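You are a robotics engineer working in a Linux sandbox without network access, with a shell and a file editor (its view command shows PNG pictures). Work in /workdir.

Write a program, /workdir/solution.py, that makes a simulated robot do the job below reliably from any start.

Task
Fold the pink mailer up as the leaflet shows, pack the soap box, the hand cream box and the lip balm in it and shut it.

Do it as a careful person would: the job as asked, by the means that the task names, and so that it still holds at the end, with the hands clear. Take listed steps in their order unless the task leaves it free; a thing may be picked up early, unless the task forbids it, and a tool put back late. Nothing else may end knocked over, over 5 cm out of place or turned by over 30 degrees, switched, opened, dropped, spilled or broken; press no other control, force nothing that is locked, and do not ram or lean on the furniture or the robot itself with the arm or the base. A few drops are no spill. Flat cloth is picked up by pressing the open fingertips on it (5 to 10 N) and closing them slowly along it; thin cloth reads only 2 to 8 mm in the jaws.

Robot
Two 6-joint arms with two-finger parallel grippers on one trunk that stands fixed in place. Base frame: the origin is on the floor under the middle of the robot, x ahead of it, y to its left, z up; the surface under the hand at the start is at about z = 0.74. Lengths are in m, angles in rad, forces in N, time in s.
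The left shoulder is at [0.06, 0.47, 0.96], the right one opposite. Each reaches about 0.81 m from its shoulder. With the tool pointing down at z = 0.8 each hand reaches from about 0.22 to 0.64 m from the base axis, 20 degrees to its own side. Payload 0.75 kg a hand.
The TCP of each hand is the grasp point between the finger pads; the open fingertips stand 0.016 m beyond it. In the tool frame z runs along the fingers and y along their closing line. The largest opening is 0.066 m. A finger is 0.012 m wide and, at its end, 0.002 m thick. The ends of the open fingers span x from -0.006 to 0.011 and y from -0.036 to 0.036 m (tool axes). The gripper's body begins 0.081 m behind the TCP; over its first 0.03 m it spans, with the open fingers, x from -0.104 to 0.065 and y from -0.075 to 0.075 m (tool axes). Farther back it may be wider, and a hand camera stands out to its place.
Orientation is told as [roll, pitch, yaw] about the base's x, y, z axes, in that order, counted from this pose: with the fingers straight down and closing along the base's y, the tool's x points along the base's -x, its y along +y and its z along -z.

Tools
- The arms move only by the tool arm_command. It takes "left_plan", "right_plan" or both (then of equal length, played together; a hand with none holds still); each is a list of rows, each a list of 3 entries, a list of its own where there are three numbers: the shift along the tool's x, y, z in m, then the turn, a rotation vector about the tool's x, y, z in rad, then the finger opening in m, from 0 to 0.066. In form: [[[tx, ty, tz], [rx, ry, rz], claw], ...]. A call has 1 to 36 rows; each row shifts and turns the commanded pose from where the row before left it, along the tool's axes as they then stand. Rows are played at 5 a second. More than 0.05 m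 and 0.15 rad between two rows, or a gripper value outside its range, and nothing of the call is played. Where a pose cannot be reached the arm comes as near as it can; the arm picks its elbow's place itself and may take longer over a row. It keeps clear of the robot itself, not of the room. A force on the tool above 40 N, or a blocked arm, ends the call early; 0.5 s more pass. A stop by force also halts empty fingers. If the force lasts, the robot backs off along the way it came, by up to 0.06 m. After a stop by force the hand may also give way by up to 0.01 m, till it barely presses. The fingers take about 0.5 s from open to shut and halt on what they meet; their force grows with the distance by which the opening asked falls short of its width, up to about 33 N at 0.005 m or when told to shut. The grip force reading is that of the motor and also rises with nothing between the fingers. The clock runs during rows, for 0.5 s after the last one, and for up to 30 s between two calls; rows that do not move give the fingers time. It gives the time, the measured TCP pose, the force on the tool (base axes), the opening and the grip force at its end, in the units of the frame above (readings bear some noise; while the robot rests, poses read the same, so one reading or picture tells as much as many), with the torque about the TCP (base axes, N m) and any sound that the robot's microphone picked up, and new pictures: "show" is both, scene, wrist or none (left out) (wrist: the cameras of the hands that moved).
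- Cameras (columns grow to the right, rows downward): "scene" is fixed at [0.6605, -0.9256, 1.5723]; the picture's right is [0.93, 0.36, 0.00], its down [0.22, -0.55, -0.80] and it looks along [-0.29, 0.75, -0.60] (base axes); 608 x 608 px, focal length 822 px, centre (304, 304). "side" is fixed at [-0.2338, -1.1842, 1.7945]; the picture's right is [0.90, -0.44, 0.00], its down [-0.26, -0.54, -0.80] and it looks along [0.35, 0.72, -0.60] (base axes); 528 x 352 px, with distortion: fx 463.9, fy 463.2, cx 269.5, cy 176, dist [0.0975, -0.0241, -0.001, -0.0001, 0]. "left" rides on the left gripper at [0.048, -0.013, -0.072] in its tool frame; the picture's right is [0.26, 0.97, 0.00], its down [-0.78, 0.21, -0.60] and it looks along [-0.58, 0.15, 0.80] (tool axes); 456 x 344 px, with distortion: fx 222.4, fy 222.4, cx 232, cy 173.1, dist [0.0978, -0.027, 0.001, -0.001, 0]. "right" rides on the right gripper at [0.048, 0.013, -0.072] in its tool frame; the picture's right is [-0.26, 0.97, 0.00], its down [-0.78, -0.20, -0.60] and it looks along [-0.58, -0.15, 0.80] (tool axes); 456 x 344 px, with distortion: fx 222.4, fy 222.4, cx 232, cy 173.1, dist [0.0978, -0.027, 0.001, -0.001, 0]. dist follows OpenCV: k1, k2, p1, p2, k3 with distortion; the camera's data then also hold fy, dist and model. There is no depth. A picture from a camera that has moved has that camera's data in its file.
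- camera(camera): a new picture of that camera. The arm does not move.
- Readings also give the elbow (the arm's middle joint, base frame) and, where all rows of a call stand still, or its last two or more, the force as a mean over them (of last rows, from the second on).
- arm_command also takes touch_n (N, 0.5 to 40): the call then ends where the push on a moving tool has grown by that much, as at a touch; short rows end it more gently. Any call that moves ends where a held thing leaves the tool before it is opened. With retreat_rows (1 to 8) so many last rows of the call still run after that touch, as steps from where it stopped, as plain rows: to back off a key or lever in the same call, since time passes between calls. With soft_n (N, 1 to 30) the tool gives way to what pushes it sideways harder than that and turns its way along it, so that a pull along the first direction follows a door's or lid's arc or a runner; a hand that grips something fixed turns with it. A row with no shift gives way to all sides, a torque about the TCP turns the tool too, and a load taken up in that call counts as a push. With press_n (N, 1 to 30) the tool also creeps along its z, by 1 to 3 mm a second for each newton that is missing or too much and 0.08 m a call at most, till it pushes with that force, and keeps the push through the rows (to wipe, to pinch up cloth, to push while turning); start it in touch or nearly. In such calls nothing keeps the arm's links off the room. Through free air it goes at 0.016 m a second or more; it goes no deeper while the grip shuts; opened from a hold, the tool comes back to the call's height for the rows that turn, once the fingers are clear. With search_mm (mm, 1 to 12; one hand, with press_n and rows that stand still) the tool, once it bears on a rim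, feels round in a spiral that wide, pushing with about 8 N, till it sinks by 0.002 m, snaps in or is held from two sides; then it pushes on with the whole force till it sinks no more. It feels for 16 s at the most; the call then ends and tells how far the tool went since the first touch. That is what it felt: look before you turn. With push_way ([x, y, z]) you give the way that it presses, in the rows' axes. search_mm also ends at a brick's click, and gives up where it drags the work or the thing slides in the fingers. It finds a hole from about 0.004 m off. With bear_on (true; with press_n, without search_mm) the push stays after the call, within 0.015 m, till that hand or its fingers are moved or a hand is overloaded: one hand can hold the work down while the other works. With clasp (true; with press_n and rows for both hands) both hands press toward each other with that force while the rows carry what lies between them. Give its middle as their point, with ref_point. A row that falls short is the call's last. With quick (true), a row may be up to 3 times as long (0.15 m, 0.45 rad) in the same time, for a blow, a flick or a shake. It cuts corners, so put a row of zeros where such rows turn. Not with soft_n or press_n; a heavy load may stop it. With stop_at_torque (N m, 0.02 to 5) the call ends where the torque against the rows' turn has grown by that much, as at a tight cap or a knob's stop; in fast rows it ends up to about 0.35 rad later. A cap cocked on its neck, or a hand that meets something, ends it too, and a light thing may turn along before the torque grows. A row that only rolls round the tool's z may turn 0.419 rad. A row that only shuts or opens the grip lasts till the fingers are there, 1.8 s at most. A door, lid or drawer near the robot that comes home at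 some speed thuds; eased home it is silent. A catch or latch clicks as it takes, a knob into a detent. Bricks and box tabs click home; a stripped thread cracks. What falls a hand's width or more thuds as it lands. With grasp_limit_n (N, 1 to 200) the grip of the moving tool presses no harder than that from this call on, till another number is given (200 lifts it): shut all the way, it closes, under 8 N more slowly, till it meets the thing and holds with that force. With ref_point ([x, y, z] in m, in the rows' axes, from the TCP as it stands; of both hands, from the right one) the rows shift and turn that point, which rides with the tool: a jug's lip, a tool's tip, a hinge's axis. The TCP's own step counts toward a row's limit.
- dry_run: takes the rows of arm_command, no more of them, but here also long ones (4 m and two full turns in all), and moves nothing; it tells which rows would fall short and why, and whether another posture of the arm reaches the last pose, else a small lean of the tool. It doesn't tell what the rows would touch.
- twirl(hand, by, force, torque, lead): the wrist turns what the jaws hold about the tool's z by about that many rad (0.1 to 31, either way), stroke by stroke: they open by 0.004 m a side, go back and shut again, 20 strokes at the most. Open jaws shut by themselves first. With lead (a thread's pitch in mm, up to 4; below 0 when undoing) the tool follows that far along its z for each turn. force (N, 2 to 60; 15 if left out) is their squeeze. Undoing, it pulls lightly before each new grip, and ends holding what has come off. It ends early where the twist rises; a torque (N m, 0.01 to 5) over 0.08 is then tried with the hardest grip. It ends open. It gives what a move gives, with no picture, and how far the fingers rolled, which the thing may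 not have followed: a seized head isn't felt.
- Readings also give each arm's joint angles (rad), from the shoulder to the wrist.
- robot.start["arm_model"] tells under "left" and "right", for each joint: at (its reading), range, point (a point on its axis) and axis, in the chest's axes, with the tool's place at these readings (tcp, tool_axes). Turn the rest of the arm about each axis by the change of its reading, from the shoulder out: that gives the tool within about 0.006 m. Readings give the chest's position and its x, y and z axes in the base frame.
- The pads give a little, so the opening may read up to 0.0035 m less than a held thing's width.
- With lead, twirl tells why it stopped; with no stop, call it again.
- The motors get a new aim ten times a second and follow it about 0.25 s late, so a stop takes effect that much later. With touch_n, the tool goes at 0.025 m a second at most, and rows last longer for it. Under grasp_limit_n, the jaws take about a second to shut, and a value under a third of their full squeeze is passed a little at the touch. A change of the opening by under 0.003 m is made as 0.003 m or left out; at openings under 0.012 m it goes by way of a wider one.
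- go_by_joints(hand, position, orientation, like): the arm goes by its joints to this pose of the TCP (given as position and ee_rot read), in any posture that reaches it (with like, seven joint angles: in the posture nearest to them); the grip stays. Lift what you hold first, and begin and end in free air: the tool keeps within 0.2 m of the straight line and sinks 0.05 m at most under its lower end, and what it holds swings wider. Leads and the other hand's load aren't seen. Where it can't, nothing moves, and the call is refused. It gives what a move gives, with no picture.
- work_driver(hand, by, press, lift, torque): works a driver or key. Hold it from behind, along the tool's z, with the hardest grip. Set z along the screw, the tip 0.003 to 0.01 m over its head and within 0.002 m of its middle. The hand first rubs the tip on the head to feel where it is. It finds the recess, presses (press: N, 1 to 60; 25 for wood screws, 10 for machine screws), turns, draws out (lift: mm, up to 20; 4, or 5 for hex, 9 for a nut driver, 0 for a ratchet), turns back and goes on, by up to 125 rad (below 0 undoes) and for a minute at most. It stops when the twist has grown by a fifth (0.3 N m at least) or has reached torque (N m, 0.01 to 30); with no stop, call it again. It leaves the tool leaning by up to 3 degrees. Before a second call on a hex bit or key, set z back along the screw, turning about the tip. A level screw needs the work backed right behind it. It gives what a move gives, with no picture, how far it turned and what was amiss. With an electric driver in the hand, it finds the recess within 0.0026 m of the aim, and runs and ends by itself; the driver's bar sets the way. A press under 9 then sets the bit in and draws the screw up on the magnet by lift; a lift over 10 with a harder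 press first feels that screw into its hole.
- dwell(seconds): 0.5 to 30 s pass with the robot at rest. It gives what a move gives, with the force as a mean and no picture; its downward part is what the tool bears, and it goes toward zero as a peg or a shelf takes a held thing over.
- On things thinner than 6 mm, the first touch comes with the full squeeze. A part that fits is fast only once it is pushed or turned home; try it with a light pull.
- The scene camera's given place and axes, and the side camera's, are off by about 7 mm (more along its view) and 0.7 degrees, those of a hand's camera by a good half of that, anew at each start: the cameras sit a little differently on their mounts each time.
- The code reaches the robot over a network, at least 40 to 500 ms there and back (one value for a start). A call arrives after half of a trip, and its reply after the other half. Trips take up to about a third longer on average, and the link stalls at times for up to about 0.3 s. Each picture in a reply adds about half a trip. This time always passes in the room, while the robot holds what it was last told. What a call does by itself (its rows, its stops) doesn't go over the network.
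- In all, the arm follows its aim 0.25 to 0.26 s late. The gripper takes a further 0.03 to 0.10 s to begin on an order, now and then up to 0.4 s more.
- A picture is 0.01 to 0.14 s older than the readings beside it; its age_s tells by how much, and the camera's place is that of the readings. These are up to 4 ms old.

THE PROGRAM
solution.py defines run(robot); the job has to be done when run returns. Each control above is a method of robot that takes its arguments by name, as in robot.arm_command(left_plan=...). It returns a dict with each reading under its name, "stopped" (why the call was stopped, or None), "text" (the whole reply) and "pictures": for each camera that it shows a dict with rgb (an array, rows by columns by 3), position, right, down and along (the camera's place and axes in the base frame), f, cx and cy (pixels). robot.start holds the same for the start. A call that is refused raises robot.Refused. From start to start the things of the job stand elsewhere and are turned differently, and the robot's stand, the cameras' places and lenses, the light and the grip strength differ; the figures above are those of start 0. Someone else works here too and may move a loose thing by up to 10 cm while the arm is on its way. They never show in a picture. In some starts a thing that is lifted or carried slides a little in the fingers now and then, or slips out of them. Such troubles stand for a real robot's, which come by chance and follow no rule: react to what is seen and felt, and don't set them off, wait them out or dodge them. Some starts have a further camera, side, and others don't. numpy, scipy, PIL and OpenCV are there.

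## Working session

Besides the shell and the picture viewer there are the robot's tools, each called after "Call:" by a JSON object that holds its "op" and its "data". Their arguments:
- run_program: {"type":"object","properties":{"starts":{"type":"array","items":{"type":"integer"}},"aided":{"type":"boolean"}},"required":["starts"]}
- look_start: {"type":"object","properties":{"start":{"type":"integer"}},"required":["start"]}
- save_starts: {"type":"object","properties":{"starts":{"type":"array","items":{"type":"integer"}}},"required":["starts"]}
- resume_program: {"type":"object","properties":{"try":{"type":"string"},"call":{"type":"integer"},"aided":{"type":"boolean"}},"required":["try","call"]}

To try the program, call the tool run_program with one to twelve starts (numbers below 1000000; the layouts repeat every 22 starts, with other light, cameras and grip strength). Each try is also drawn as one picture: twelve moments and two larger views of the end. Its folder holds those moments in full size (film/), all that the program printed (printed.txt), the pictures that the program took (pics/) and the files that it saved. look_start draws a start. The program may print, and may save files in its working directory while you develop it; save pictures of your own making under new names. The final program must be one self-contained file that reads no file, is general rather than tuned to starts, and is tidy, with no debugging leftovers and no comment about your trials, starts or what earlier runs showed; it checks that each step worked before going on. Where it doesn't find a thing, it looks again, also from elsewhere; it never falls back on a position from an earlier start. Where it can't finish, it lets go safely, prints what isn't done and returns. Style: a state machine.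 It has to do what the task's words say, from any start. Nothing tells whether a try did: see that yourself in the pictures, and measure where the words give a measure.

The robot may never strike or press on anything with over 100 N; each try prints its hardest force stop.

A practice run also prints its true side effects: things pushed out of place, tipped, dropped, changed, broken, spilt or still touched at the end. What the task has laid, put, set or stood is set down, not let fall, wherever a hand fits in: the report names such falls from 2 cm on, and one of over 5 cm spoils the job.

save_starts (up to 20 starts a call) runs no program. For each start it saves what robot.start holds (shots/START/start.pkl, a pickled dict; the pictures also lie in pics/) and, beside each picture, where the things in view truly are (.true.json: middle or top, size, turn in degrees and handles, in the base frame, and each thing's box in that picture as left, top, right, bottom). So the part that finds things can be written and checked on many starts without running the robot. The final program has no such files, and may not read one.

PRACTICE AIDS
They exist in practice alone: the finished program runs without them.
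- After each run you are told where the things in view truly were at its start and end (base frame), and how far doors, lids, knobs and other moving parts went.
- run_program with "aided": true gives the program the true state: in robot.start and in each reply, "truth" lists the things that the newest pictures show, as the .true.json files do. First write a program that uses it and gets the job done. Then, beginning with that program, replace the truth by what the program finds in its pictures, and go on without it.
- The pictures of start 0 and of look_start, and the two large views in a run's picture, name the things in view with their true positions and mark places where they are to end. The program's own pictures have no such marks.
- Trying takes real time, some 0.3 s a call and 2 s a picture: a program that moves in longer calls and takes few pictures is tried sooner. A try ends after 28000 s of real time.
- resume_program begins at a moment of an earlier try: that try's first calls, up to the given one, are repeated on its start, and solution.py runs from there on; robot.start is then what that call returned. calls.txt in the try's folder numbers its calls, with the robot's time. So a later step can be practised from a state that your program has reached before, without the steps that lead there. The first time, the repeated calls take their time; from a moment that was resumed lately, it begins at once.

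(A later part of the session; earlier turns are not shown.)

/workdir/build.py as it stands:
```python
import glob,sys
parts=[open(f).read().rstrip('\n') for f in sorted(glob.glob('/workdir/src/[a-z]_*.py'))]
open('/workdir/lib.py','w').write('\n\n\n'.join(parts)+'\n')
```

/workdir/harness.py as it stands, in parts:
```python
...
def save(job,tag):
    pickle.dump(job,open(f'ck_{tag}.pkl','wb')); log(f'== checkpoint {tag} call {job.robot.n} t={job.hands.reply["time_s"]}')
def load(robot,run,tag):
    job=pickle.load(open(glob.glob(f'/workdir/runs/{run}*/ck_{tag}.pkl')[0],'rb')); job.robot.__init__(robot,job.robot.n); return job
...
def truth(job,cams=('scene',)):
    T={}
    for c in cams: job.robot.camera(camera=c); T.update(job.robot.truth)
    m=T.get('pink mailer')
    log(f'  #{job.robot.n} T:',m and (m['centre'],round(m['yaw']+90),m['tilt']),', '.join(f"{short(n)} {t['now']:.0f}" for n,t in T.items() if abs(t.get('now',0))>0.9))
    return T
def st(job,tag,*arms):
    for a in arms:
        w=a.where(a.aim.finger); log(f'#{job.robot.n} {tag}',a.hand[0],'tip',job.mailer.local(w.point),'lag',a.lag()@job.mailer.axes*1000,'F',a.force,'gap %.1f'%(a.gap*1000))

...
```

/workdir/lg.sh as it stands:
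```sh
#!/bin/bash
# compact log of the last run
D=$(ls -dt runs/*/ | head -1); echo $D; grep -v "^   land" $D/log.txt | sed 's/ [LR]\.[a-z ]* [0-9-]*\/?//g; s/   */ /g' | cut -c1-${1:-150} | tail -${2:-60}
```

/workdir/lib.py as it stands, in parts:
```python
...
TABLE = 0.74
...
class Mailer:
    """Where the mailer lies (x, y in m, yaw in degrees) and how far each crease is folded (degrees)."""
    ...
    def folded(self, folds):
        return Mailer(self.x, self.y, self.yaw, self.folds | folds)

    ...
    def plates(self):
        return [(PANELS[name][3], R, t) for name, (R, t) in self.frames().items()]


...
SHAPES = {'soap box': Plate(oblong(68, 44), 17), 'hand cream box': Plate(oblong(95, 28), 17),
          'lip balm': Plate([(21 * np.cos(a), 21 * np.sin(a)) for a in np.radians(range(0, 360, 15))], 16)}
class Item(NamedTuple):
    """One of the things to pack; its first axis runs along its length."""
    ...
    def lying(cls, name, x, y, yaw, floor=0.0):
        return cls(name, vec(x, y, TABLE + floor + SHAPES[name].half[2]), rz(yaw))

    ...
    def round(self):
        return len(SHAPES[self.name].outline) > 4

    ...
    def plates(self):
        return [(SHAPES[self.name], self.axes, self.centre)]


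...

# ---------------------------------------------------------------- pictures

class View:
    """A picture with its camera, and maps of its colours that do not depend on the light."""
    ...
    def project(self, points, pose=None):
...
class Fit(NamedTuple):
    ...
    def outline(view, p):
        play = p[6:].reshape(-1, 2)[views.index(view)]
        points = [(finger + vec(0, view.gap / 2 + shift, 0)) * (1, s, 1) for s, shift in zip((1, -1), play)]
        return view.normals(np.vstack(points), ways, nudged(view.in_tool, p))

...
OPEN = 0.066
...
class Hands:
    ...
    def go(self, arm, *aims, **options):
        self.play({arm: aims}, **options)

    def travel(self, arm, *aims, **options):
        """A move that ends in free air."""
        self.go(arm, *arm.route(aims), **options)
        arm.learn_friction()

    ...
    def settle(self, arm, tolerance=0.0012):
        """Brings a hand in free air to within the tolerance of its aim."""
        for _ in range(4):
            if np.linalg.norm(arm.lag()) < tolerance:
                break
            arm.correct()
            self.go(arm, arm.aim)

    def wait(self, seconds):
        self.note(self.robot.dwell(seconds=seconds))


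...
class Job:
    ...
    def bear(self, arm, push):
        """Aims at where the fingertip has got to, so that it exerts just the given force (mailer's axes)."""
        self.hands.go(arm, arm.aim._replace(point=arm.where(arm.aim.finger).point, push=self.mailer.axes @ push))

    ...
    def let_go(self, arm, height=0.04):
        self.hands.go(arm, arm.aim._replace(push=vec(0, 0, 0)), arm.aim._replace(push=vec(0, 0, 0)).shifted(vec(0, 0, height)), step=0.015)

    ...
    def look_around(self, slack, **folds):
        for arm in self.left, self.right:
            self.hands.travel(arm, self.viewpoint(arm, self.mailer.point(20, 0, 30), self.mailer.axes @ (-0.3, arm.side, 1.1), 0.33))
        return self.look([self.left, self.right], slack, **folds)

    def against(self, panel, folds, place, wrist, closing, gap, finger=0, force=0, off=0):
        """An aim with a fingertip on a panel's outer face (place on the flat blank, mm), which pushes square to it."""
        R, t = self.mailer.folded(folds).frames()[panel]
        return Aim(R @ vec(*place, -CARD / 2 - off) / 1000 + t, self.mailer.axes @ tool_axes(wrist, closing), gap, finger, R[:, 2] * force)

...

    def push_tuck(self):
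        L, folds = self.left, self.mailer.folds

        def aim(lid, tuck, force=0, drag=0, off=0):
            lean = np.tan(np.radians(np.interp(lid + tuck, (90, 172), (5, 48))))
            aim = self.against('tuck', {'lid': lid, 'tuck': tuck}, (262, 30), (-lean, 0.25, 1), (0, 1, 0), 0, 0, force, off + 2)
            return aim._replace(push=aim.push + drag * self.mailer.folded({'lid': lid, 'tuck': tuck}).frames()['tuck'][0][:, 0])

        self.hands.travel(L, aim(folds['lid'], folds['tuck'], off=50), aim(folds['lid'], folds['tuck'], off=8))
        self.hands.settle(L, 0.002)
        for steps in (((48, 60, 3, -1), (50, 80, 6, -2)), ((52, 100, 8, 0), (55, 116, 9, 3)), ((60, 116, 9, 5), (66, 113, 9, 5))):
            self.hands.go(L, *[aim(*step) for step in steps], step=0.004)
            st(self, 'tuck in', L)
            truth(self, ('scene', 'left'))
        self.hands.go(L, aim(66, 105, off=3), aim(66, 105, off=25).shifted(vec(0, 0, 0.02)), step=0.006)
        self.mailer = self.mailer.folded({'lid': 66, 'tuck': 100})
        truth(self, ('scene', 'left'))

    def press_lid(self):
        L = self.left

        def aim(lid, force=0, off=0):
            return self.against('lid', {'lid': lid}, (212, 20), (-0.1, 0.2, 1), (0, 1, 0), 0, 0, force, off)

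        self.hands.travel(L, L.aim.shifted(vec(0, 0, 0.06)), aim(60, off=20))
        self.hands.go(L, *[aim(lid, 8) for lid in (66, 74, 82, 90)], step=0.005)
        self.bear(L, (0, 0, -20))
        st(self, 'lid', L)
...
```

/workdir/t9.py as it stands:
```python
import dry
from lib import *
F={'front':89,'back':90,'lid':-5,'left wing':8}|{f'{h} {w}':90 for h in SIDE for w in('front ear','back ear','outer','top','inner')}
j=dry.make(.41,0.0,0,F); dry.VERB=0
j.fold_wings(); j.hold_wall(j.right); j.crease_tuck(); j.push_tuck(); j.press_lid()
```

```bash
cd /workdir && ./lg.sh 400 70 | sed -E 's/,? [LR]\.(front ear|back ear|outer|top|inner) [0-9/?]+//g' | cut -c1-170
```

```text
runs/068_start9/
 #532 SEEN 0.411 -0.004 -3 share 0.78 n 898 err -0 -3 0| front 88/89 back 91/90 lid -6/-5 L.wing 13/9 R.wing 5/1
 way 1 36
 way 1 36
#536 wings l tip [ 53.5 111.1 133. ] lag [1.8 1.7 1.2] F [0. 0.5 1.9] gap 2.2
#536 wings r tip [ 57.6 -111.9 132.5] lag [ 1.4 -1.4 1.5] F [ 0.1 -1.3 1.2] gap 2.2
#537 wings l tip [ 22.4 79.4 129.6] lag [2.7 2.8 2.4] F [1.4 2.9 0.8] gap 4.3
#537 wings r tip [ 24.2 -79.9 132.2] lag [ 1. -2.1 -0.1] F [-0.7 -5.2 7.3] gap 4.6
 #540 T: ([0.412, -0.001, 0.741], -3, 0) L.lid wing 102, R.lid wing 101, lid 2, back 91, front 89
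#541 wings l tip [ -6.3 85.2 103.9] lag [-0.2 -0.4 1.6] F [1.1 2.2 2.6] gap 4.3
#541 wings r tip [ -8.2 -79.5 108.9] lag [ 1.8 -5. -3.3] F [ 0.1 -2.2 7.5] gap 5.1
 #544 T: ([0.411, -0.001, 0.741], -3, 0) L.lid wing 96, R.lid wing 96, lid 35, front 89, back 91
#545 wings l tip [-15.2 88.3 77. ] lag [-2.5 -1.6 0.9] F [-1.1 0.8 4.2] gap 3.8
#545 wings r tip [-21.2 -81.1 80.5] lag [ 3.5 -5.3 -2.5] F [-3.6 -0.7 6.5] gap 4.9
 #548 T: ([0.411, -0.001, 0.742], -3, 0) L.lid wing 92, R.lid wing 91, lid 58, front 89, back 91
 #557 SEEN 0.408 -0.004 -3 share 0.86 n 1153 err -2 -3 -0| front 88/89 back 91/91 lid 34/35 L.wing 89/87 R.wing 89/87
== checkpoint wings call 557 t=908.1
 #566 SEEN 0.407 -0.005 -3 share 0.89 n 785 err -4 -4 -0| front 88/89 back 91/91 lid 34/35 L.wing 89/87 R.wing 89/87
#569 tuck l tip [-30. 41.2 190.7] lag [-1.1 0.8 -0.5] F [-1.9 0.8 1. ] gap 1.9
#570 tuck l tip [-64.6 42. 145.1] lag [-1.6 -0.1 -1.5] F [-1.1 -1.2 2. ] gap 2.2
 #572 T: ([0.411, -0.001, 0.741], -3, 0), R.lid wing 88, tuck flap 35, L.lid wing 88, lid 48, front 89
#573 tuck l tip [-52.6 42.4 117.3] lag [-4.6 -0.4 -2.9] F [-5.3 2.2 2.2] gap 2.4
 #575 T: ([0.413, -0.001, 0.741], -4, 0), R.lid wing 88, tuck flap 77, L.lid wing 88, lid 48, front 89
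 #583 SEEN 0.409 -0.005 -4 share 0.91 n 755 err -4 -4 -0| front 88/90 back 91/91 lid 42/42 tuck 46/45 L.wing 89/88 R.wing 89/88
== checkpoint tuck call 583 t=957.5
#585 tuck in l tip [-52.6 33.4 114.6] lag [-4.3 -3.3 -0.1] F [-2.8 -1.1 2.8] gap 0.0
 #587 T: ([0.413, -0.001, 0.741], -4, 0), R.lid wing 88, tuck flap 86, lid 50, L.lid wing 88, front 90
#588 tuck in l tip [-30.3 43. 90.8] lag [-13.1 -12.6 2.8] F [-0.8 -0.1 1.3] gap 0.0
 #590 T: ([0.414, -0.001, 0.741], -5, 0), R.lid wing 87, tuck flap 118, L.lid wing 86, lid 36, front 90
#591 tuck in l tip [-30. 47.8 70.6] lag [-18.9 -17.2 3.8] F [1. 0.1 0.8] gap 0.0
 #593 T: ([0.414, -0.001, 0.741], -5, 0), R.lid wing 84, L.lid wing 85, front 90, tuck flap 62
 #596 T: ([0.414, -0.001, 0.741], -5, 0), R.lid wing 84, tuck flap 62, front 90, L.lid wing 85, lid 31
== checkpoint tuckin call 596 t=973.8
#599 lid l tip [-43.2 28.2 42. ] lag [ 0.6 -4.1 11. ] F [ 1. -1.9 15.5] gap 0.0
 #601 T: ([0.414, -0.001, 0.741], -5, 0), front 89, R.lid wing 72, lid 23, tuck flap 106
 #606 T: ([0.422, 0.013, 0.742], -8, 0) tuck flap 51, R.lid wing 55, lid 20, front 89
```

View /workdir/runs/068_start9/film.png

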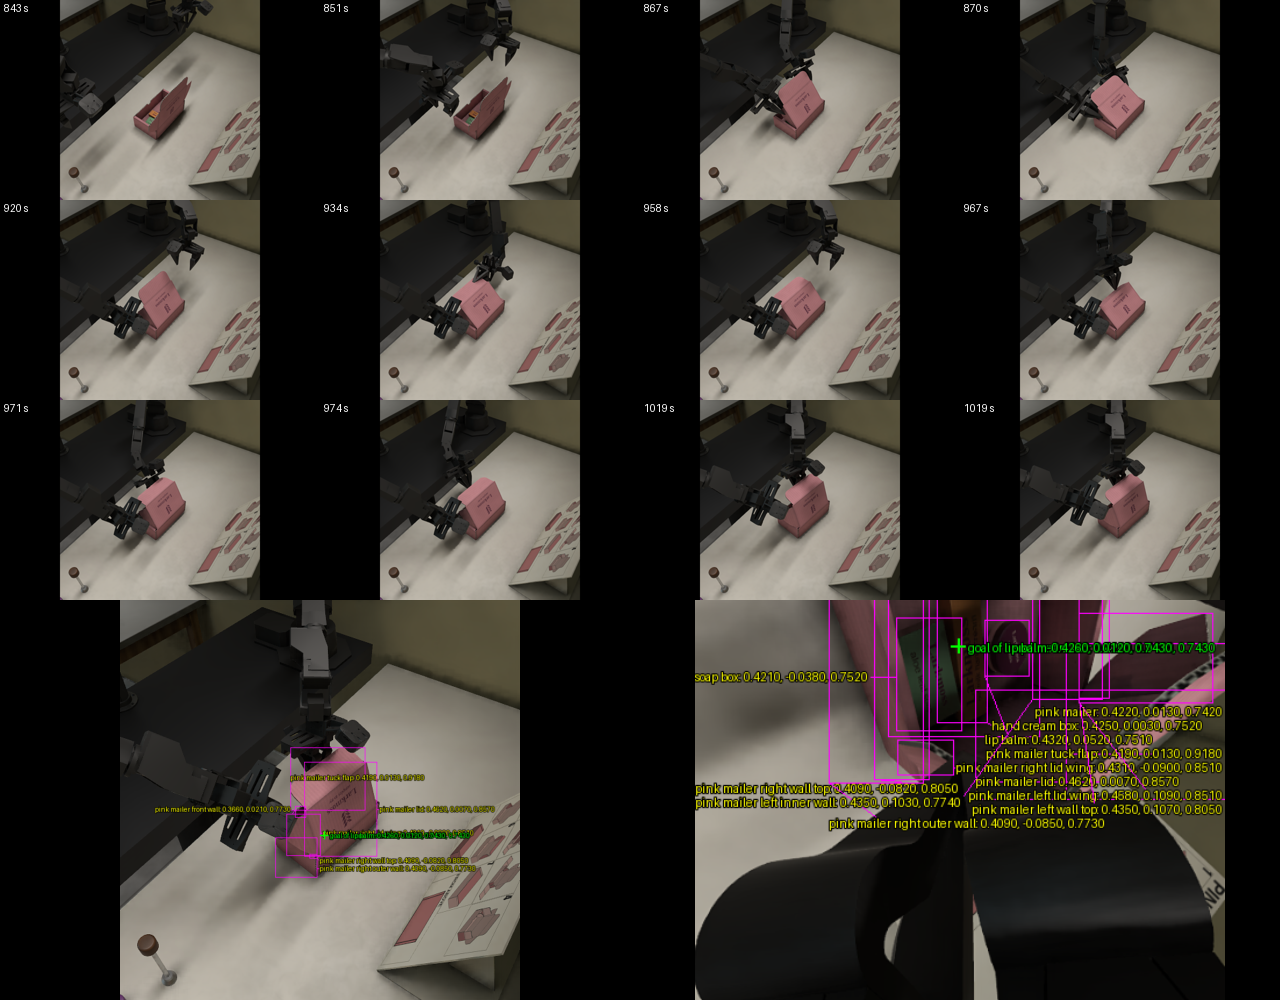

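```bash
cd /workdir && python - <<'E'
p='src/f_job.py'; s=open(p).read()
i=s.index("    def push_tuck(self):")
s=s[:i]+'''    def push_tuck(self):
        """One finger bends the tuck in behind the front wall, while the other keeps the lid down and then shuts it."""
        L, folds, wrist, closing = self.left, self.mailer.folds, (-0.27, 0.1, 1), (-1, 0, 0)

        def on_tuck(lid, tuck, force=0, off=0):
            return self.against('tuck', {'lid': lid, 'tuck': tuck}, (262, 25), wrist, closing, 0.045, 1, force, off)

        def on_lid(lid, force):
            return self.against('lid', {'lid': lid}, (182, 25), wrist, closing, OPEN, -1, force)

        self.hands.travel(L, on_tuck(folds['lid'], folds['tuck'], off=50), on_tuck(folds['lid'], folds['tuck'], off=8))
        self.hands.settle(L, 0.002)
        for steps in (((48, 60, 1), (50, 80, 2)), ((54, 100, 2), (56, 116, 2)), ((60, 117, 2), (67, 112, 2))):
            self.hands.go(L, *[on_tuck(*step) for step in steps], step=0.004)
            st(self, 'tuck in', L)
            truth(self, ('scene', 'left'))
        for steps in (((70, 3), (76, 4)), ((83, 6), (90, 8))):
            self.hands.go(L, *[on_lid(*step) for step in steps], step=0.004)
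            st(self, 'lid', L)
            truth(self, ('scene', 'left'))
        self.bear(L, (0, 0, -20))
        st(self, 'lid', L)
        truth(self, ('scene', 'left'))
        self.hands.wait(20)
        self.let_go(L, 0.08)
        self.mailer = self.mailer.folded({'lid': 90, 'tuck': 90})
'''
open(p,'w').write(s)
E
sed -i 's/; j.press_lid()//' t9.py; python build.py && python t9.py 2>&1 | grep -A20 push_tuck | cut -c1-200
cat > solution.py <<'E'
import sys; sys.path.insert(0,'/workdir')
from lib import *
from harness import *
def run(robot):
    j=load(robot,'068','tuck')
    j.push_tuck(); truth(j)
    j.let_go(j.right,0.08); j.hands.wait(10); truth(j); save(j,'shut'); j.look_around(0.01,lid=(60,92))
E
```

```text
push_tuck:1481 l  [ 57.  37.  77. -12.  54. 153.]  f+|tuck 6
push_tuck:1481 l  [ 57.  38.  79. -12.  51. 155.]  f-tip|lid -1, f+|tuck 4, f-|lid 5
push_tuck:1485 l  [ 58.  37.  81. -13.  50. 157.]  f+|tuck -1
push_tuck:1485 l  [ 59.  39.  82. -13.  48. 157.]  f+tip|tuck -1, f+|tuck 4
bear:910 l  [ 59.  39.  82. -13.  48. 157.]  f-|lid -1, cam|tuck -1, f-|tuck -1, rail|tuck 1
let_go:941 l  [ 59.  32.  77. -12.  59. 154.]  f+|tuck -1, f-|lid -1, cam|tuck -1, f-|tuck -1, rail|tuck 1
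```

Call:
{"op": "resume_program", "data": {"try": "068_start9", "call": 583, "aided": true}}

```text
start 9: the program ran to its end; ended at 1032 s after 34 calls; force stops 0; side effects: none; picture: runs/069_start9/film.png
truly, at the start (base frame, m): pink mailer middle [0.342, 0.004, 0.741], turned -90.0 degrees; soap box middle [0.456, -0.199, 0.748], turned -177.0 degrees; pink mailer inside top [0.346, 0.005, 0.743], turned -90.0 degrees; hand cream box middle [0.344, -0.295, 0.748], turned 63.0 degrees; lip balm middle [0.6, 0.242, 0.748], turned 17.0 degrees; caddy handle middle [0.375, -0.405, 0.812], turned -180.0 degrees; pink mailer left outer wall middle [0.342, 0.134, 0.741], turned to -0.0 degrees (shut 90.0, open 0.0); pink mailer left wall top middle [0.341, 0.169, 0.741], turned to 0.0 degrees (shut 90.0, open 0.0); pink mailer left front ear middle [0.255, 0.124, 0.741], turned to -0.0 degrees (shut 90.0, open 0.0); pink mailer left inner wall middle [0.341, 0.204, 0.741], turned to 0.0 degrees (shut 90.0, open 0.0); pink mailer left back ear middle [0.428, 0.125, 0.741], turned to 0.0 degrees (shut 90.0, open 0.0); pink mailer right inner wall middle [0.344, -0.195, 0.741], turned to 0.0 degrees (shut 90.0, open 0.0); pink mailer right wall top middle [0.343, -0.16, 0.741], turned to 0.0 degrees (shut 90.0, open 0.0); pink mailer front wall middle [0.255, 0.004, 0.741], turned to 0.0 degrees (shut 90.0, open 0.0); pink mailer right back ear middle [0.43, -0.115, 0.741], turned to 0.0 degrees (shut 90.0, open 0.0); pink mailer back wall middle [0.431, 0.005, 0.741], turned to -0.0 degrees (shut 90.0, open 0.0)
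truly, at the end (base frame, m): pink mailer left wall top middle [0.421, 0.094, 0.805], turned to 88.4 degrees (shut 90.0, open 0.0); pink mailer right wall top middle [0.406, -0.096, 0.805], turned to 88.9 degrees (shut 90.0, open 0.0); pink mailer left lid wing middle [0.422, 0.086, 0.779], turned to 89.0 degrees (shut 90.0, open 0.0); pink mailer left outer wall middle [0.421, 0.097, 0.773], turned to 89.6 degrees (shut 90.0, open 0.0); pink mailer right lid wing middle [0.408, -0.088, 0.779], turned to 89.0 degrees (shut 90.0, open 0.0); pink mailer right outer wall middle [0.406, -0.099, 0.773], turned to 89.6 degrees (shut 90.0, open 0.0); pink mailer left inner wall middle [0.421, 0.09, 0.774], turned to 90.9 degrees (shut 90.0, open 0.0); pink mailer right inner wall middle [0.406, -0.092, 0.774], turned to 90.5 degrees (shut 90.0, open 0.0); pink mailer lid middle [0.414, -0.001, 0.802], turned to 91.5 degrees (shut 90.0, open 0.0); pink mailer front wall middle [0.357, 0.003, 0.773], turned to 89.3 degrees (shut 90.0, open 0.0); pink mailer tuck flap middle [0.36, 0.003, 0.772], turned to 88.1 degrees (shut 90.0, open 0.0); pink mailer back wall middle [0.469, -0.005, 0.773], turned to 90.9 degrees (shut 90.0, open 0.0); caddy handle middle [0.375, -0.405, 0.812], turned -180.0 degrees; orange bottle middle [0.455, -0.465, 0.782], turned -90.0 degrees; purple cap middle [0.345, -0.485, 0.754], turned -180.0 degrees; mailer leaflet middle [0.758, 0.021, 0.873], turned -90.0 degrees
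truly, parts that move: pink mailer left outer wall turns from 90 (shut) to 0 (open) degrees: -0 at the start, -0 to 89.6 on the way, 89.6 at the end; pink mailer left wall top turns from 90 (shut) to 0 (open) degrees: 0 at the start, 0 to 88.5 on the way, 88.4 at the end; pink mailer left front ear turns from 90 (shut) to 0 (open) degrees: -0 at the start, -0 to 89.5 on the way, 89.5 at the end; pink mailer left inner wall turns from 90 (shut) to 0 (open) degrees: 0 at the start, 0 to 90.9 on the way, 90.9 at the end; pink mailer left back ear turns from 90 (shut) to 0 (open) degrees: 0 at the start, 0 to 0 on the way, 0 at the end; pink mailer right inner wall turns from 90 (shut) to 0 (open) degrees: 0 at the start, 0 to 90.5 on the way, 90.5 at the end; pink mailer right wall top turns from 90 (shut) to 0 (open) degrees: 0 at the start, 0 to 88.9 on the way, 88.9 at the end; pink mailer front wall turns from 90 (shut) to 0 (open) degrees: 0 at the start, 0 to 89.5 on the way, 89.3 at the end
```

```bash
cd /workdir && ./lg.sh 400 70 | sed -E 's/,? [LR]\.(front ear|back ear|outer|top|inner) [0-9/?]+//g' | cut -c1-170
```

```text
runs/069_start9/
#588 tuck in l tip [-58. 25.4 111.4] lag [ 2.6 -0.4 1.7] F [-3.1 1.7 2.8] gap 44.3
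 #590 T: ([0.413, -0.001, 0.741], -4, 0), R.lid wing 88, tuck flap 77, lid 52, L.lid wing 88, front 90, back 90
#591 tuck in l tip [-44. 23.1 92.9] lag [ 2.2 2.2 -1.3] F [-5.5 5.4 3.2] gap 44.6
 #593 T: ([0.413, -0.001, 0.741], -4, 0), R.lid wing 88, tuck flap 109, lid 58, L.lid wing 88, front 90, back 89
#594 tuck in l tip [-45.3 22.5 81.1] lag [-2.5 2.4 -8.8] F [-3. 2.6 8.4] gap 45.4
 #596 T: ([0.413, -0.001, 0.741], -4, 0), R.lid wing 88, tuck flap 112, lid 67, L.lid wing 88, front 90, back 89
#597 lid l tip [-0.3 27.1 79.4] lag [-4.9 -1.8 0.7] F [ 3.3 -1.7 4.3] gap 65.9
 #599 T: ([0.413, -0.001, 0.741], -4, 0), R.lid wing 89, tuck flap 101, lid 76, front 89, L.lid wing 89, back 91
#600 lid l tip [-4. 29. 63.5] lag [-3.3 -3.8 1.3] F [ 0.1 1.8 11.9] gap 65.9
 #602 T: ([0.413, -0.001, 0.741], -4, 0), R.lid wing 89, tuck flap 88, front 89, lid 91, L.lid wing 89, back 91
#603 lid l tip [-4.1 29. 63.1] lag [0.1 0.2 0.3] F [-1.7 1.3 28.3] gap 65.9
 #605 T: ([0.413, -0.001, 0.741], -4, 0), R.lid wing 89, tuck flap 88, front 89, lid 91, L.lid wing 89, back 91
 #608 T: ([0.414, -0.001, 0.741], -4, 0), R.lid wing 89, lid 92, front 89, tuck flap 88, L.lid wing 89, back 91
 #611 T: ([0.414, -0.001, 0.741], -4, 0), lid 92, front 89, tuck flap 88, R.lid wing 89, L.lid wing 89, back 91
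== checkpoint shut call 611 t=1019.0
 #617 SEEN 0.410 -0.004 -4 share 0.86 n 960 err -4 -3 -0| front 88/89 back 91/91 lid 92/92 tuck 90/88 L.wing 89/89 R.wing 89/89
```

View /workdir/runs/069_start9/film.png

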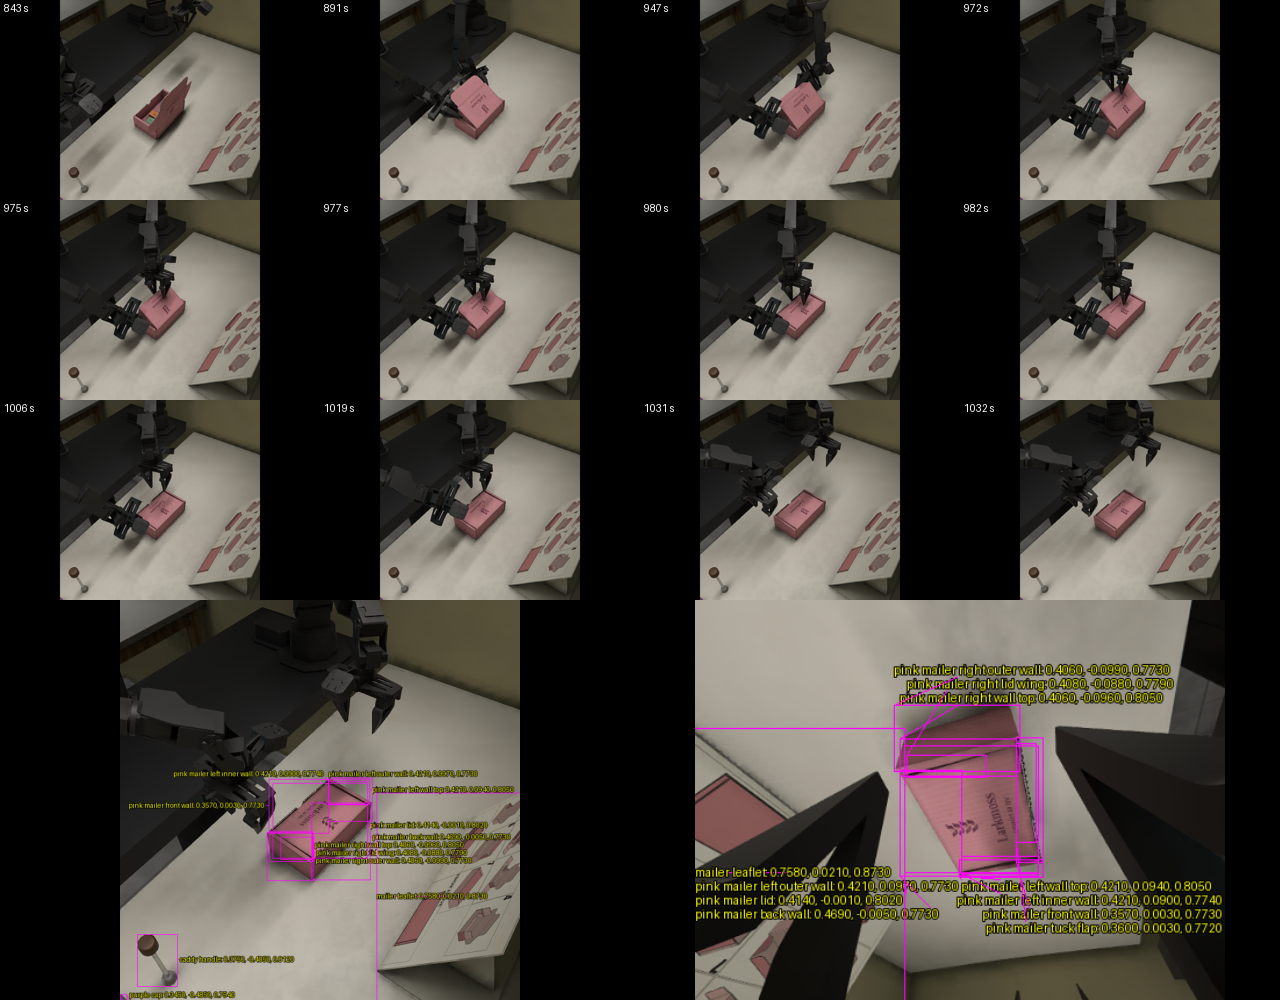

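```bash
cd /workdir
cat t13.py | head -30; cat clear.py | head -60; cat build.py; ls runs/069_start9 | head -30; du -sh runs
```

```text
import pickle,json,glob,numpy as np,time,lib,harness
from lib import *
lib.log=lambda *a:None and print(a[1],end=' ') if a[1]!='0.00/0' and a[0] in('   fit','   peak') else None
ims=[]
for k in (2,3,7,8,10,20):
    L={}
    for f in glob.glob(f'shots/{k}/**/*.true.json',recursive=True):
        T=json.load(open(f)); L.update({t['name']:t for t in (T if isinstance(T,list) else T.get('things',T))})
    V,W=pickle.load(open(f'runs/060_start{k}/scan.pkl','rb')); j=pickle.load(open(f'runs/060_start{k}/ck_scan.pkl','rb')); m=L['pink mailer']
    for v in V+W:
        v.arm=v.arm and getattr(j,v.arm.hand)
        n=View(dict(rgb=v.rgb,right=[1,0,0],down=[0,1,0],along=[0,0,1],position=[0,0,0],f=1,cx=0,cy=0))
        for a in('bright','dark','bare','surroundings','tints'): setattr(v,a,getattr(n,a))
    for a in j.left,j.right: a.offsets=np.zeros(6)
    j.eyes.room=dict.fromkeys(j.eyes.room)
    b=j.mailer=j.eyes.calibrate(V,search_blank(V))
    for v in W: v.pose=j.eyes.hand_camera(v,v.arm.offsets) if v.arm else j.eyes.room[v.name] or v.given
    m=L['pink mailer']
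    print('%d: M %.0f %.0f %.0f'%(k,(b.x-m['centre'][0])*1e3,(b.y-m['centre'][1])*1e3,b.yaw-m['yaw']-90))
    for n in SHAPES:
        it=search_item(W,n,b)
        if it: j.items[n]=it
        print(it and (it.centre[:2]-L[n]['centre'][:2])*1e3)
    j.clutter=find_clutter(W,j.items.values())
    pickle.dump((j,W),open(f'v/job{k}.pkl','wb'))
    for n,it in j.items.items():
        t=time.time(); g=j.grasp_of(it,True); print('   ',n,g and (round(g.clearance(j.obstacles(n))*1e3),g.axes[:,2].round(2)),round(time.time()-t,1))
    im=np.full((330,600,3),255,np.uint8); P=lambda p:(int((.6-p[1])*500),int((.75-p[0])*500))
    for p in face_points(b): cv2.circle(im,P(p),1,(200,150,255),-1)
    for p in j.clutter[np.argsort(j.clutter[:,2])]: cv2.circle(im,P(p),2,(0,int(255-(p[2]-TABLE)*1600),int((p[2]-TABLE)*1600)),-1)
"""dev only: clearances between gripper parts and the mailer, table, platform, other hand"""
import numpy as np,pickle,cv2
from lib import *
np.set_printoptions(precision=0,suppress=True,linewidth=220)
def _hex(c,n=(5,5,7)):
    c=np.array(c,float).reshape(2,2,2,3); out=[]
    for k,a in enumerate(np.linspace(0,1,n[2])):
        for i,b in enumerate(np.linspace(0,1,n[0])):
            for j,d in enumerate(np.linspace(0,1,n[1])):
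                if k in(0,n[2]-1) or i in(0,n[0]-1) or j in(0,n[1]-1):
                    p=c[0]*(1-a)+c[1]*a; p=p[0]*(1-b)+p[1]*b; out.append(p[0]*(1-d)+p[1]*d)
    return np.array(out)
def _box(x,y,z,n=(6,6,4)): return _hex([(a,b,c) for c in z for a in x for b in y],n)
FING=_hex([(x,y,16) for x in(-1,9) for y in(0,2)]+[(x,y,-42) for x in(-28,22) for y in(0,24)],(5,3,13))
ROOT=_box((-28,22),(0,24),(-42,-66),(5,3,4))
FIX={'rail':_box((-32,25),(-75,75),(-80,-95),(6,14,4)),'cam':_box((25,65),(-30,30),(-70,-110),(5,6,5)),
     'brk':_box((-104,-32),(-22,22),(-92,-130),(8,5,5)),'wrist':_box((-32,32),(-35,35),(-95,-230),(6,6,12))}
def parts(aim):
    g=aim.gap*500; P={}
    for s,n in((1,'f+'),(-1,'f-')):
        F=(np.vstack([FING,ROOT])+(0,g,0))*(1,s,1); P[n+'tip']=F[F[:,2]>4]; P[n]=F[F[:,2]<=4]
    P.update(FIX)
    return {k:v/1000@aim.axes.T+aim.tcp for k,v in P.items()}
def plate_dist(P,plate,R,t):
    q=(P-t)@R; o=plate.outline[:,:2]; e=np.roll(o,-1,0)-o; d=q[:,None,:2]-o
    s=np.clip((d*e).sum(-1)/(e*e).sum(-1),0,1); d2=np.linalg.norm(d-s[...,None]*e,axis=-1).min(1)
    cr=((o[:,1]>q[:,None,1])!=(np.roll(o,-1,0)[:,1]>q[:,None,1]))&(q[:,None,0]<o[:,0]+e[:,0]*(q[:,None,1]-o[:,1])/(e[:,1]+1e-12))
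    d2=np.where(cr.sum(1)%2,0,d2); dz=np.abs(q[:,2])-plate.half[2]
    return np.where(d2>0,np.hypot(d2,np.maximum(dz,0)),dz)
def clearances(aim,mailer,other=None,skip=()):
    P=parts(aim); out={}
    for name,(R,t) in mailer.frames().items():
        for k,p in P.items():
            if (k,name) in skip or name in skip or k in skip: continue
            out[f'{k}|{name}']=plate_dist(p,PANELS[name][3],R,t).min()*1000
    for k,p in P.items():
        if 'tip' not in k and k not in('f+','f-'): out[f'{k}|table']=(p[:,2].min()-TABLE)*1000
        out[f'{k}|caddy']=np.max([np.abs(p[:,0]-.375)-.07,p[:,1]+.335,p[:,2]-TABLE-.15],axis=0).min()*1000
        out[f'{k}|platform']=np.maximum(p[:,0]-.18,p[:,2]-.83).min()*1000
    if other is not None:
        from scipy.spatial import cKDTree
        O=cKDTree(np.vstack(list(parts(other).values())))
        for k,p in P.items(): out[f'{k}|hand']=O.query(p)[0].min()*1000
    return out
def worst(c,n=4,tips=False):
    return ', '.join(f'{k} {v:.0f}' for k,v in sorted(((k,v) for k,v in c.items() if tips or 'tip' not in k),key=lambda x:x[1])[:n])
def reach(arm,aim):
    q=arm.posture(aim); return np.degrees(q),round(1000*arm.miss(aim,q))

def best_pose(arm,make_aim,x0,scale,samples,skip=(),n=400,cap=25,seed=0):
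    """random search of the parameters of make_aim for the largest clearance over samples [(mailer, other aim)]"""
    rng=np.random.default_rng(seed); q0=arm.posture(make_aim(np.array(x0,float)))
    def score(x):
        aim=make_aim(x); q=arm.inverse(aim,q0); C={}
        for m,o in samples:
            for k,v in clearances(aim,m,o,skip).items():
                if 'tip' not in k or 'hand' in k: C[k]=min(v-(8 if k.endswith(('hand','platform','table','caddy')) else 0),C.get(k,999))
        v=np.array(list(C.values()))
        return min(v.min(),cap)-0.05*np.clip(cap-v,0,None).sum()-3000*max(0,arm.miss(aim,q)-.0003)-max(0,22-abs(np.degrees(q[4])))-max(0,45-np.degrees(q[2]))*.3-.5*np.sum(((x-x0)/scale)**2),C,q
    x=np.array(x0,float); x0=x.copy(); b=score(x)
import glob,sys
parts=[open(f).read().rstrip('\n') for f in sorted(glob.glob('/workdir/src/[a-z]_*.py'))]
open('/workdir/lib.py','w').write('\n\n\n'.join(parts)+'\n')
calls.txt
ck_shut.pkl
film
film.png
log.txt
pics
printed.txt
seen_617_left.jpg
seen_617_right.jpg
seen_617_scene.jpg
seen_617_side.jpg
solution.py
views_617.pkl
2.4G	runs
```

```bash
cd /workdir && cat > lay.py <<'E'
import json,glob,numpy as np
from lib import *
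def layout(s):
    T={}
    for f in sorted(glob.glob(f'/workdir/shots/{s}/**/*.true.json',recursive=True)):
        d=json.load(open(f)); d=d if isinstance(d,list) else d.get('things',d)
        for t in d: T[t['name']]=t
    return T
if __name__=='__main__':
    for s in range(22):
        T=layout(s); m=T['pink mailer']
        print(s,'M %.3f %.3f %.0f'%(*m['centre'][:2],m['yaw']+90),' '.join('%s %.2f %.2f %.0f'%(n[:5],*T[n]['centre'][:2],T[n]['yaw']%180) if n in T else n[:5]+' ?' for n in list(SHAPES)+['caddy handle']), '|',', '.join('%s %.2f %.2f'%(n.split()[-1],*t['centre'][:2]) for n,t in T.items() if not n.startswith('pink') and n not in SHAPES and n!='caddy handle' and 'centre' in t))
E
python lay.py
```

```text
0 M 0.309 0.004 -17 soap  0.35 -0.30 45 hand  0.53 -0.21 10 lip b 0.41 0.31 162 caddy ? | 
1 M 0.324 0.023 4 soap  0.33 -0.26 172 hand  0.45 -0.36 83 lip b 0.58 0.28 123 caddy ? | 
2 M 0.277 0.090 -29 soap  0.50 -0.23 113 hand  0.36 -0.23 104 lip b 0.37 0.41 75 caddy 0.33 -0.35 0 | 
3 M 0.351 -0.080 31 soap  0.31 -0.33 51 hand  0.65 -0.16 40 lip b 0.49 0.37 134 caddy 0.38 -0.41 0 | 
4 M 0.327 0.015 -26 soap  0.55 -0.25 107 hand  0.35 -0.26 92 lip b 0.57 0.24 143 caddy 0.38 -0.41 0 | bottle 0.46 -0.47
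5 M 0.299 -0.036 13 soap  0.36 -0.34 6 hand  0.60 -0.33 137 lip b 0.33 0.42 94 caddy 0.33 -0.46 0 | 
6 M 0.313 -0.018 27 soap  0.57 -0.22 169 hand  0.45 -0.36 71 lip b 0.42 0.31 117 caddy 0.38 -0.41 0 | 
7 M 0.304 0.030 -12 soap  0.31 -0.32 43 hand  0.39 -0.23 86 lip b 0.48 0.23 87 caddy ? | 
8 M 0.278 -0.046 16 soap  0.31 -0.39 170 hand  0.40 -0.32 105 lip b 0.34 0.38 117 caddy 0.33 -0.46 0 | 
9 M 0.342 0.004 0 soap  0.46 -0.20 3 hand  0.34 -0.29 63 lip b 0.60 0.24 17 caddy 0.38 -0.41 0 | 
10 M 0.366 -0.082 22 soap  0.43 -0.37 174 hand  0.56 -0.22 40 lip b 0.57 0.21 61 caddy 0.42 -0.46 0 | 
11 M 0.295 -0.063 4 soap  0.49 -0.28 132 hand  0.36 -0.38 10 lip b 0.41 0.19 105 caddy 0.33 -0.46 0 | bottle 0.41 -0.52
12 M 0.341 -0.007 10 soap  0.50 -0.21 25 hand  0.28 -0.35 126 lip b 0.56 0.33 97 caddy 0.38 -0.41 0 | 
13 M 0.379 0.022 30 soap  0.56 -0.22 50 hand  0.47 -0.36 35 lip b 0.53 0.38 86 caddy 0.38 -0.41 0 | 
14 M 0.325 -0.003 17 soap  0.28 -0.34 64 hand  0.45 -0.34 117 lip b 0.37 0.24 168 caddy 0.33 -0.46 0 | bottle 0.41 -0.52
15 M 0.332 0.022 -10 soap  0.49 -0.23 119 hand  0.32 -0.33 170 lip b 0.34 0.36 142 caddy 0.33 -0.41 0 | 
16 M 0.362 0.064 -36 soap  0.35 -0.32 163 hand  0.37 -0.20 161 lip b 0.58 0.26 2 caddy ? | 
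17 M 0.278 0.000 20 soap  0.44 -0.35 63 hand  0.29 -0.29 33 lip b 0.53 0.34 126 caddy 0.33 -0.46 0 | bottle 0.41 -0.52
18 M 0.243 -0.075 -8 soap  0.47 -0.34 123 hand  0.36 -0.32 87 lip b 0.42 0.20 142 caddy 0.33 -0.46 0 | bottle 0.41 -0.52
19 M 0.346 0.015 -12 soap  0.34 -0.31 0 hand  0.63 -0.30 140 lip b 0.45 0.35 179 caddy ? | 
20 M 0.285 -0.093 -10 soap  0.39 -0.42 50 hand  0.48 -0.28 51 lip b 0.27 0.37 112 caddy 0.33 -0.46 0 | bottle 0.41 -0.52
21 M 0.305 0.031 -10 soap  0.48 -0.41 33 hand  0.42 -0.24 167 lip b 0.53 0.19 27 caddy 0.33 -0.46 0 | bottle 0.41 -0.52
```

```bash
cd /workdir && cat > t14.py <<'E'
from lay import *
ims=[]
for s in range(22):
    T=layout(s); m=T['pink mailer']; b=Mailer(*m['centre'][:2],m['yaw']+90)
    im=np.full((170,300,3),255,np.uint8); P=lambda p:np.stack([(.55-p[...,1])*272,(.72-p[...,0])*272],-1)
    def draw(th,c,fill=False):
        for pl,R,t in th.plates():
            q=[np.round(P(pl.outline@R.T+t)*8).astype(np.int32)]
            cv2.fillPoly(im,q,c,cv2.LINE_AA,3) if fill else cv2.polylines(im,q,True,c,1,cv2.LINE_AA,3)
    draw(b,(210,180,255),True); draw(Mailer(.395,.025,0),(120,120,120))
    for n,c in zip(SHAPES,((0,160,0),(0,140,255),(160,0,120))):
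        if n in T: draw(Item.lying(n,*T[n]['centre'][:2],T[n]['yaw']),c,True)
    if 'caddy handle' in T: cv2.circle(im,tuple(P(np.array(T['caddy handle']['centre'])).astype(int)),5,(0,0,0),-1)
    cv2.line(im,(0,int(.54*272)),(300,int(.54*272)),(0,0,0)); cv2.putText(im,str(s),(3,15),0,.5,(0,0,0)); cv2.rectangle(im,(0,0),(299,169),(0,0,0)); ims.append(im)
ims+=[ims[0]*0]*2
cv2.imwrite('v/lay.png',np.vstack([np.hstack(ims[i:i+4]) for i in range(0,24,4)]))
E
python t14.py
```

```text
(no output)
```

View /workdir/v/lay.png

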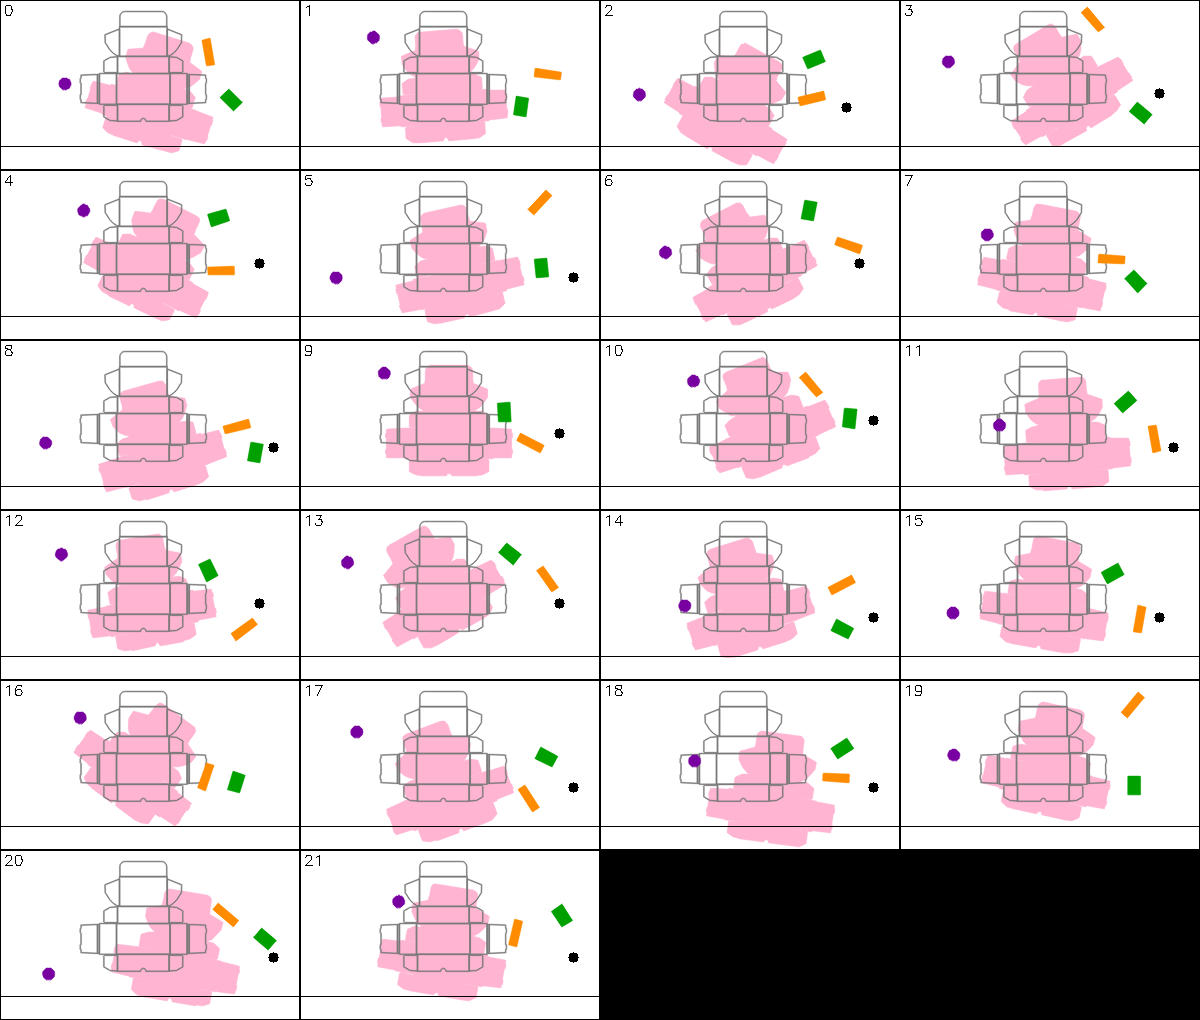

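```bash
cd /workdir && cat > t15.py <<'E'
import pickle,lib
from lib import *
ims=[]
for s in (18,8,2,20,17,9):
    S=pickle.load(open(f'shots/{s}/start.pkl','rb')); v=View(S['pictures']['scene']); im=v.rgb[:,:,::-1].copy()
    for x in (.55,.6,.65,.7):
        p=v.project(np.array([[x,-.3,TABLE],[x,.4,TABLE]])).astype(int); cv2.line(im,tuple(p[0]),tuple(p[1]),(0,0,255) if x==.6 else (0,200,0),1)
    for y in (-.2,0,.2):
        p=v.project(np.array([[.5,y,TABLE],[.75,y,TABLE]])).astype(int); cv2.line(im,tuple(p[0]),tuple(p[1]),(255,0,0),1)
    im=im[200:560,248:608].copy(); cv2.putText(im,str(s),(3,15),0,.6,(0,0,255),2); ims.append(im)
cv2.imwrite('v/easel.png',np.vstack([np.hstack(ims[:3]),np.hstack(ims[3:])]))
E
python t15.py
```

```text
(no output)
```

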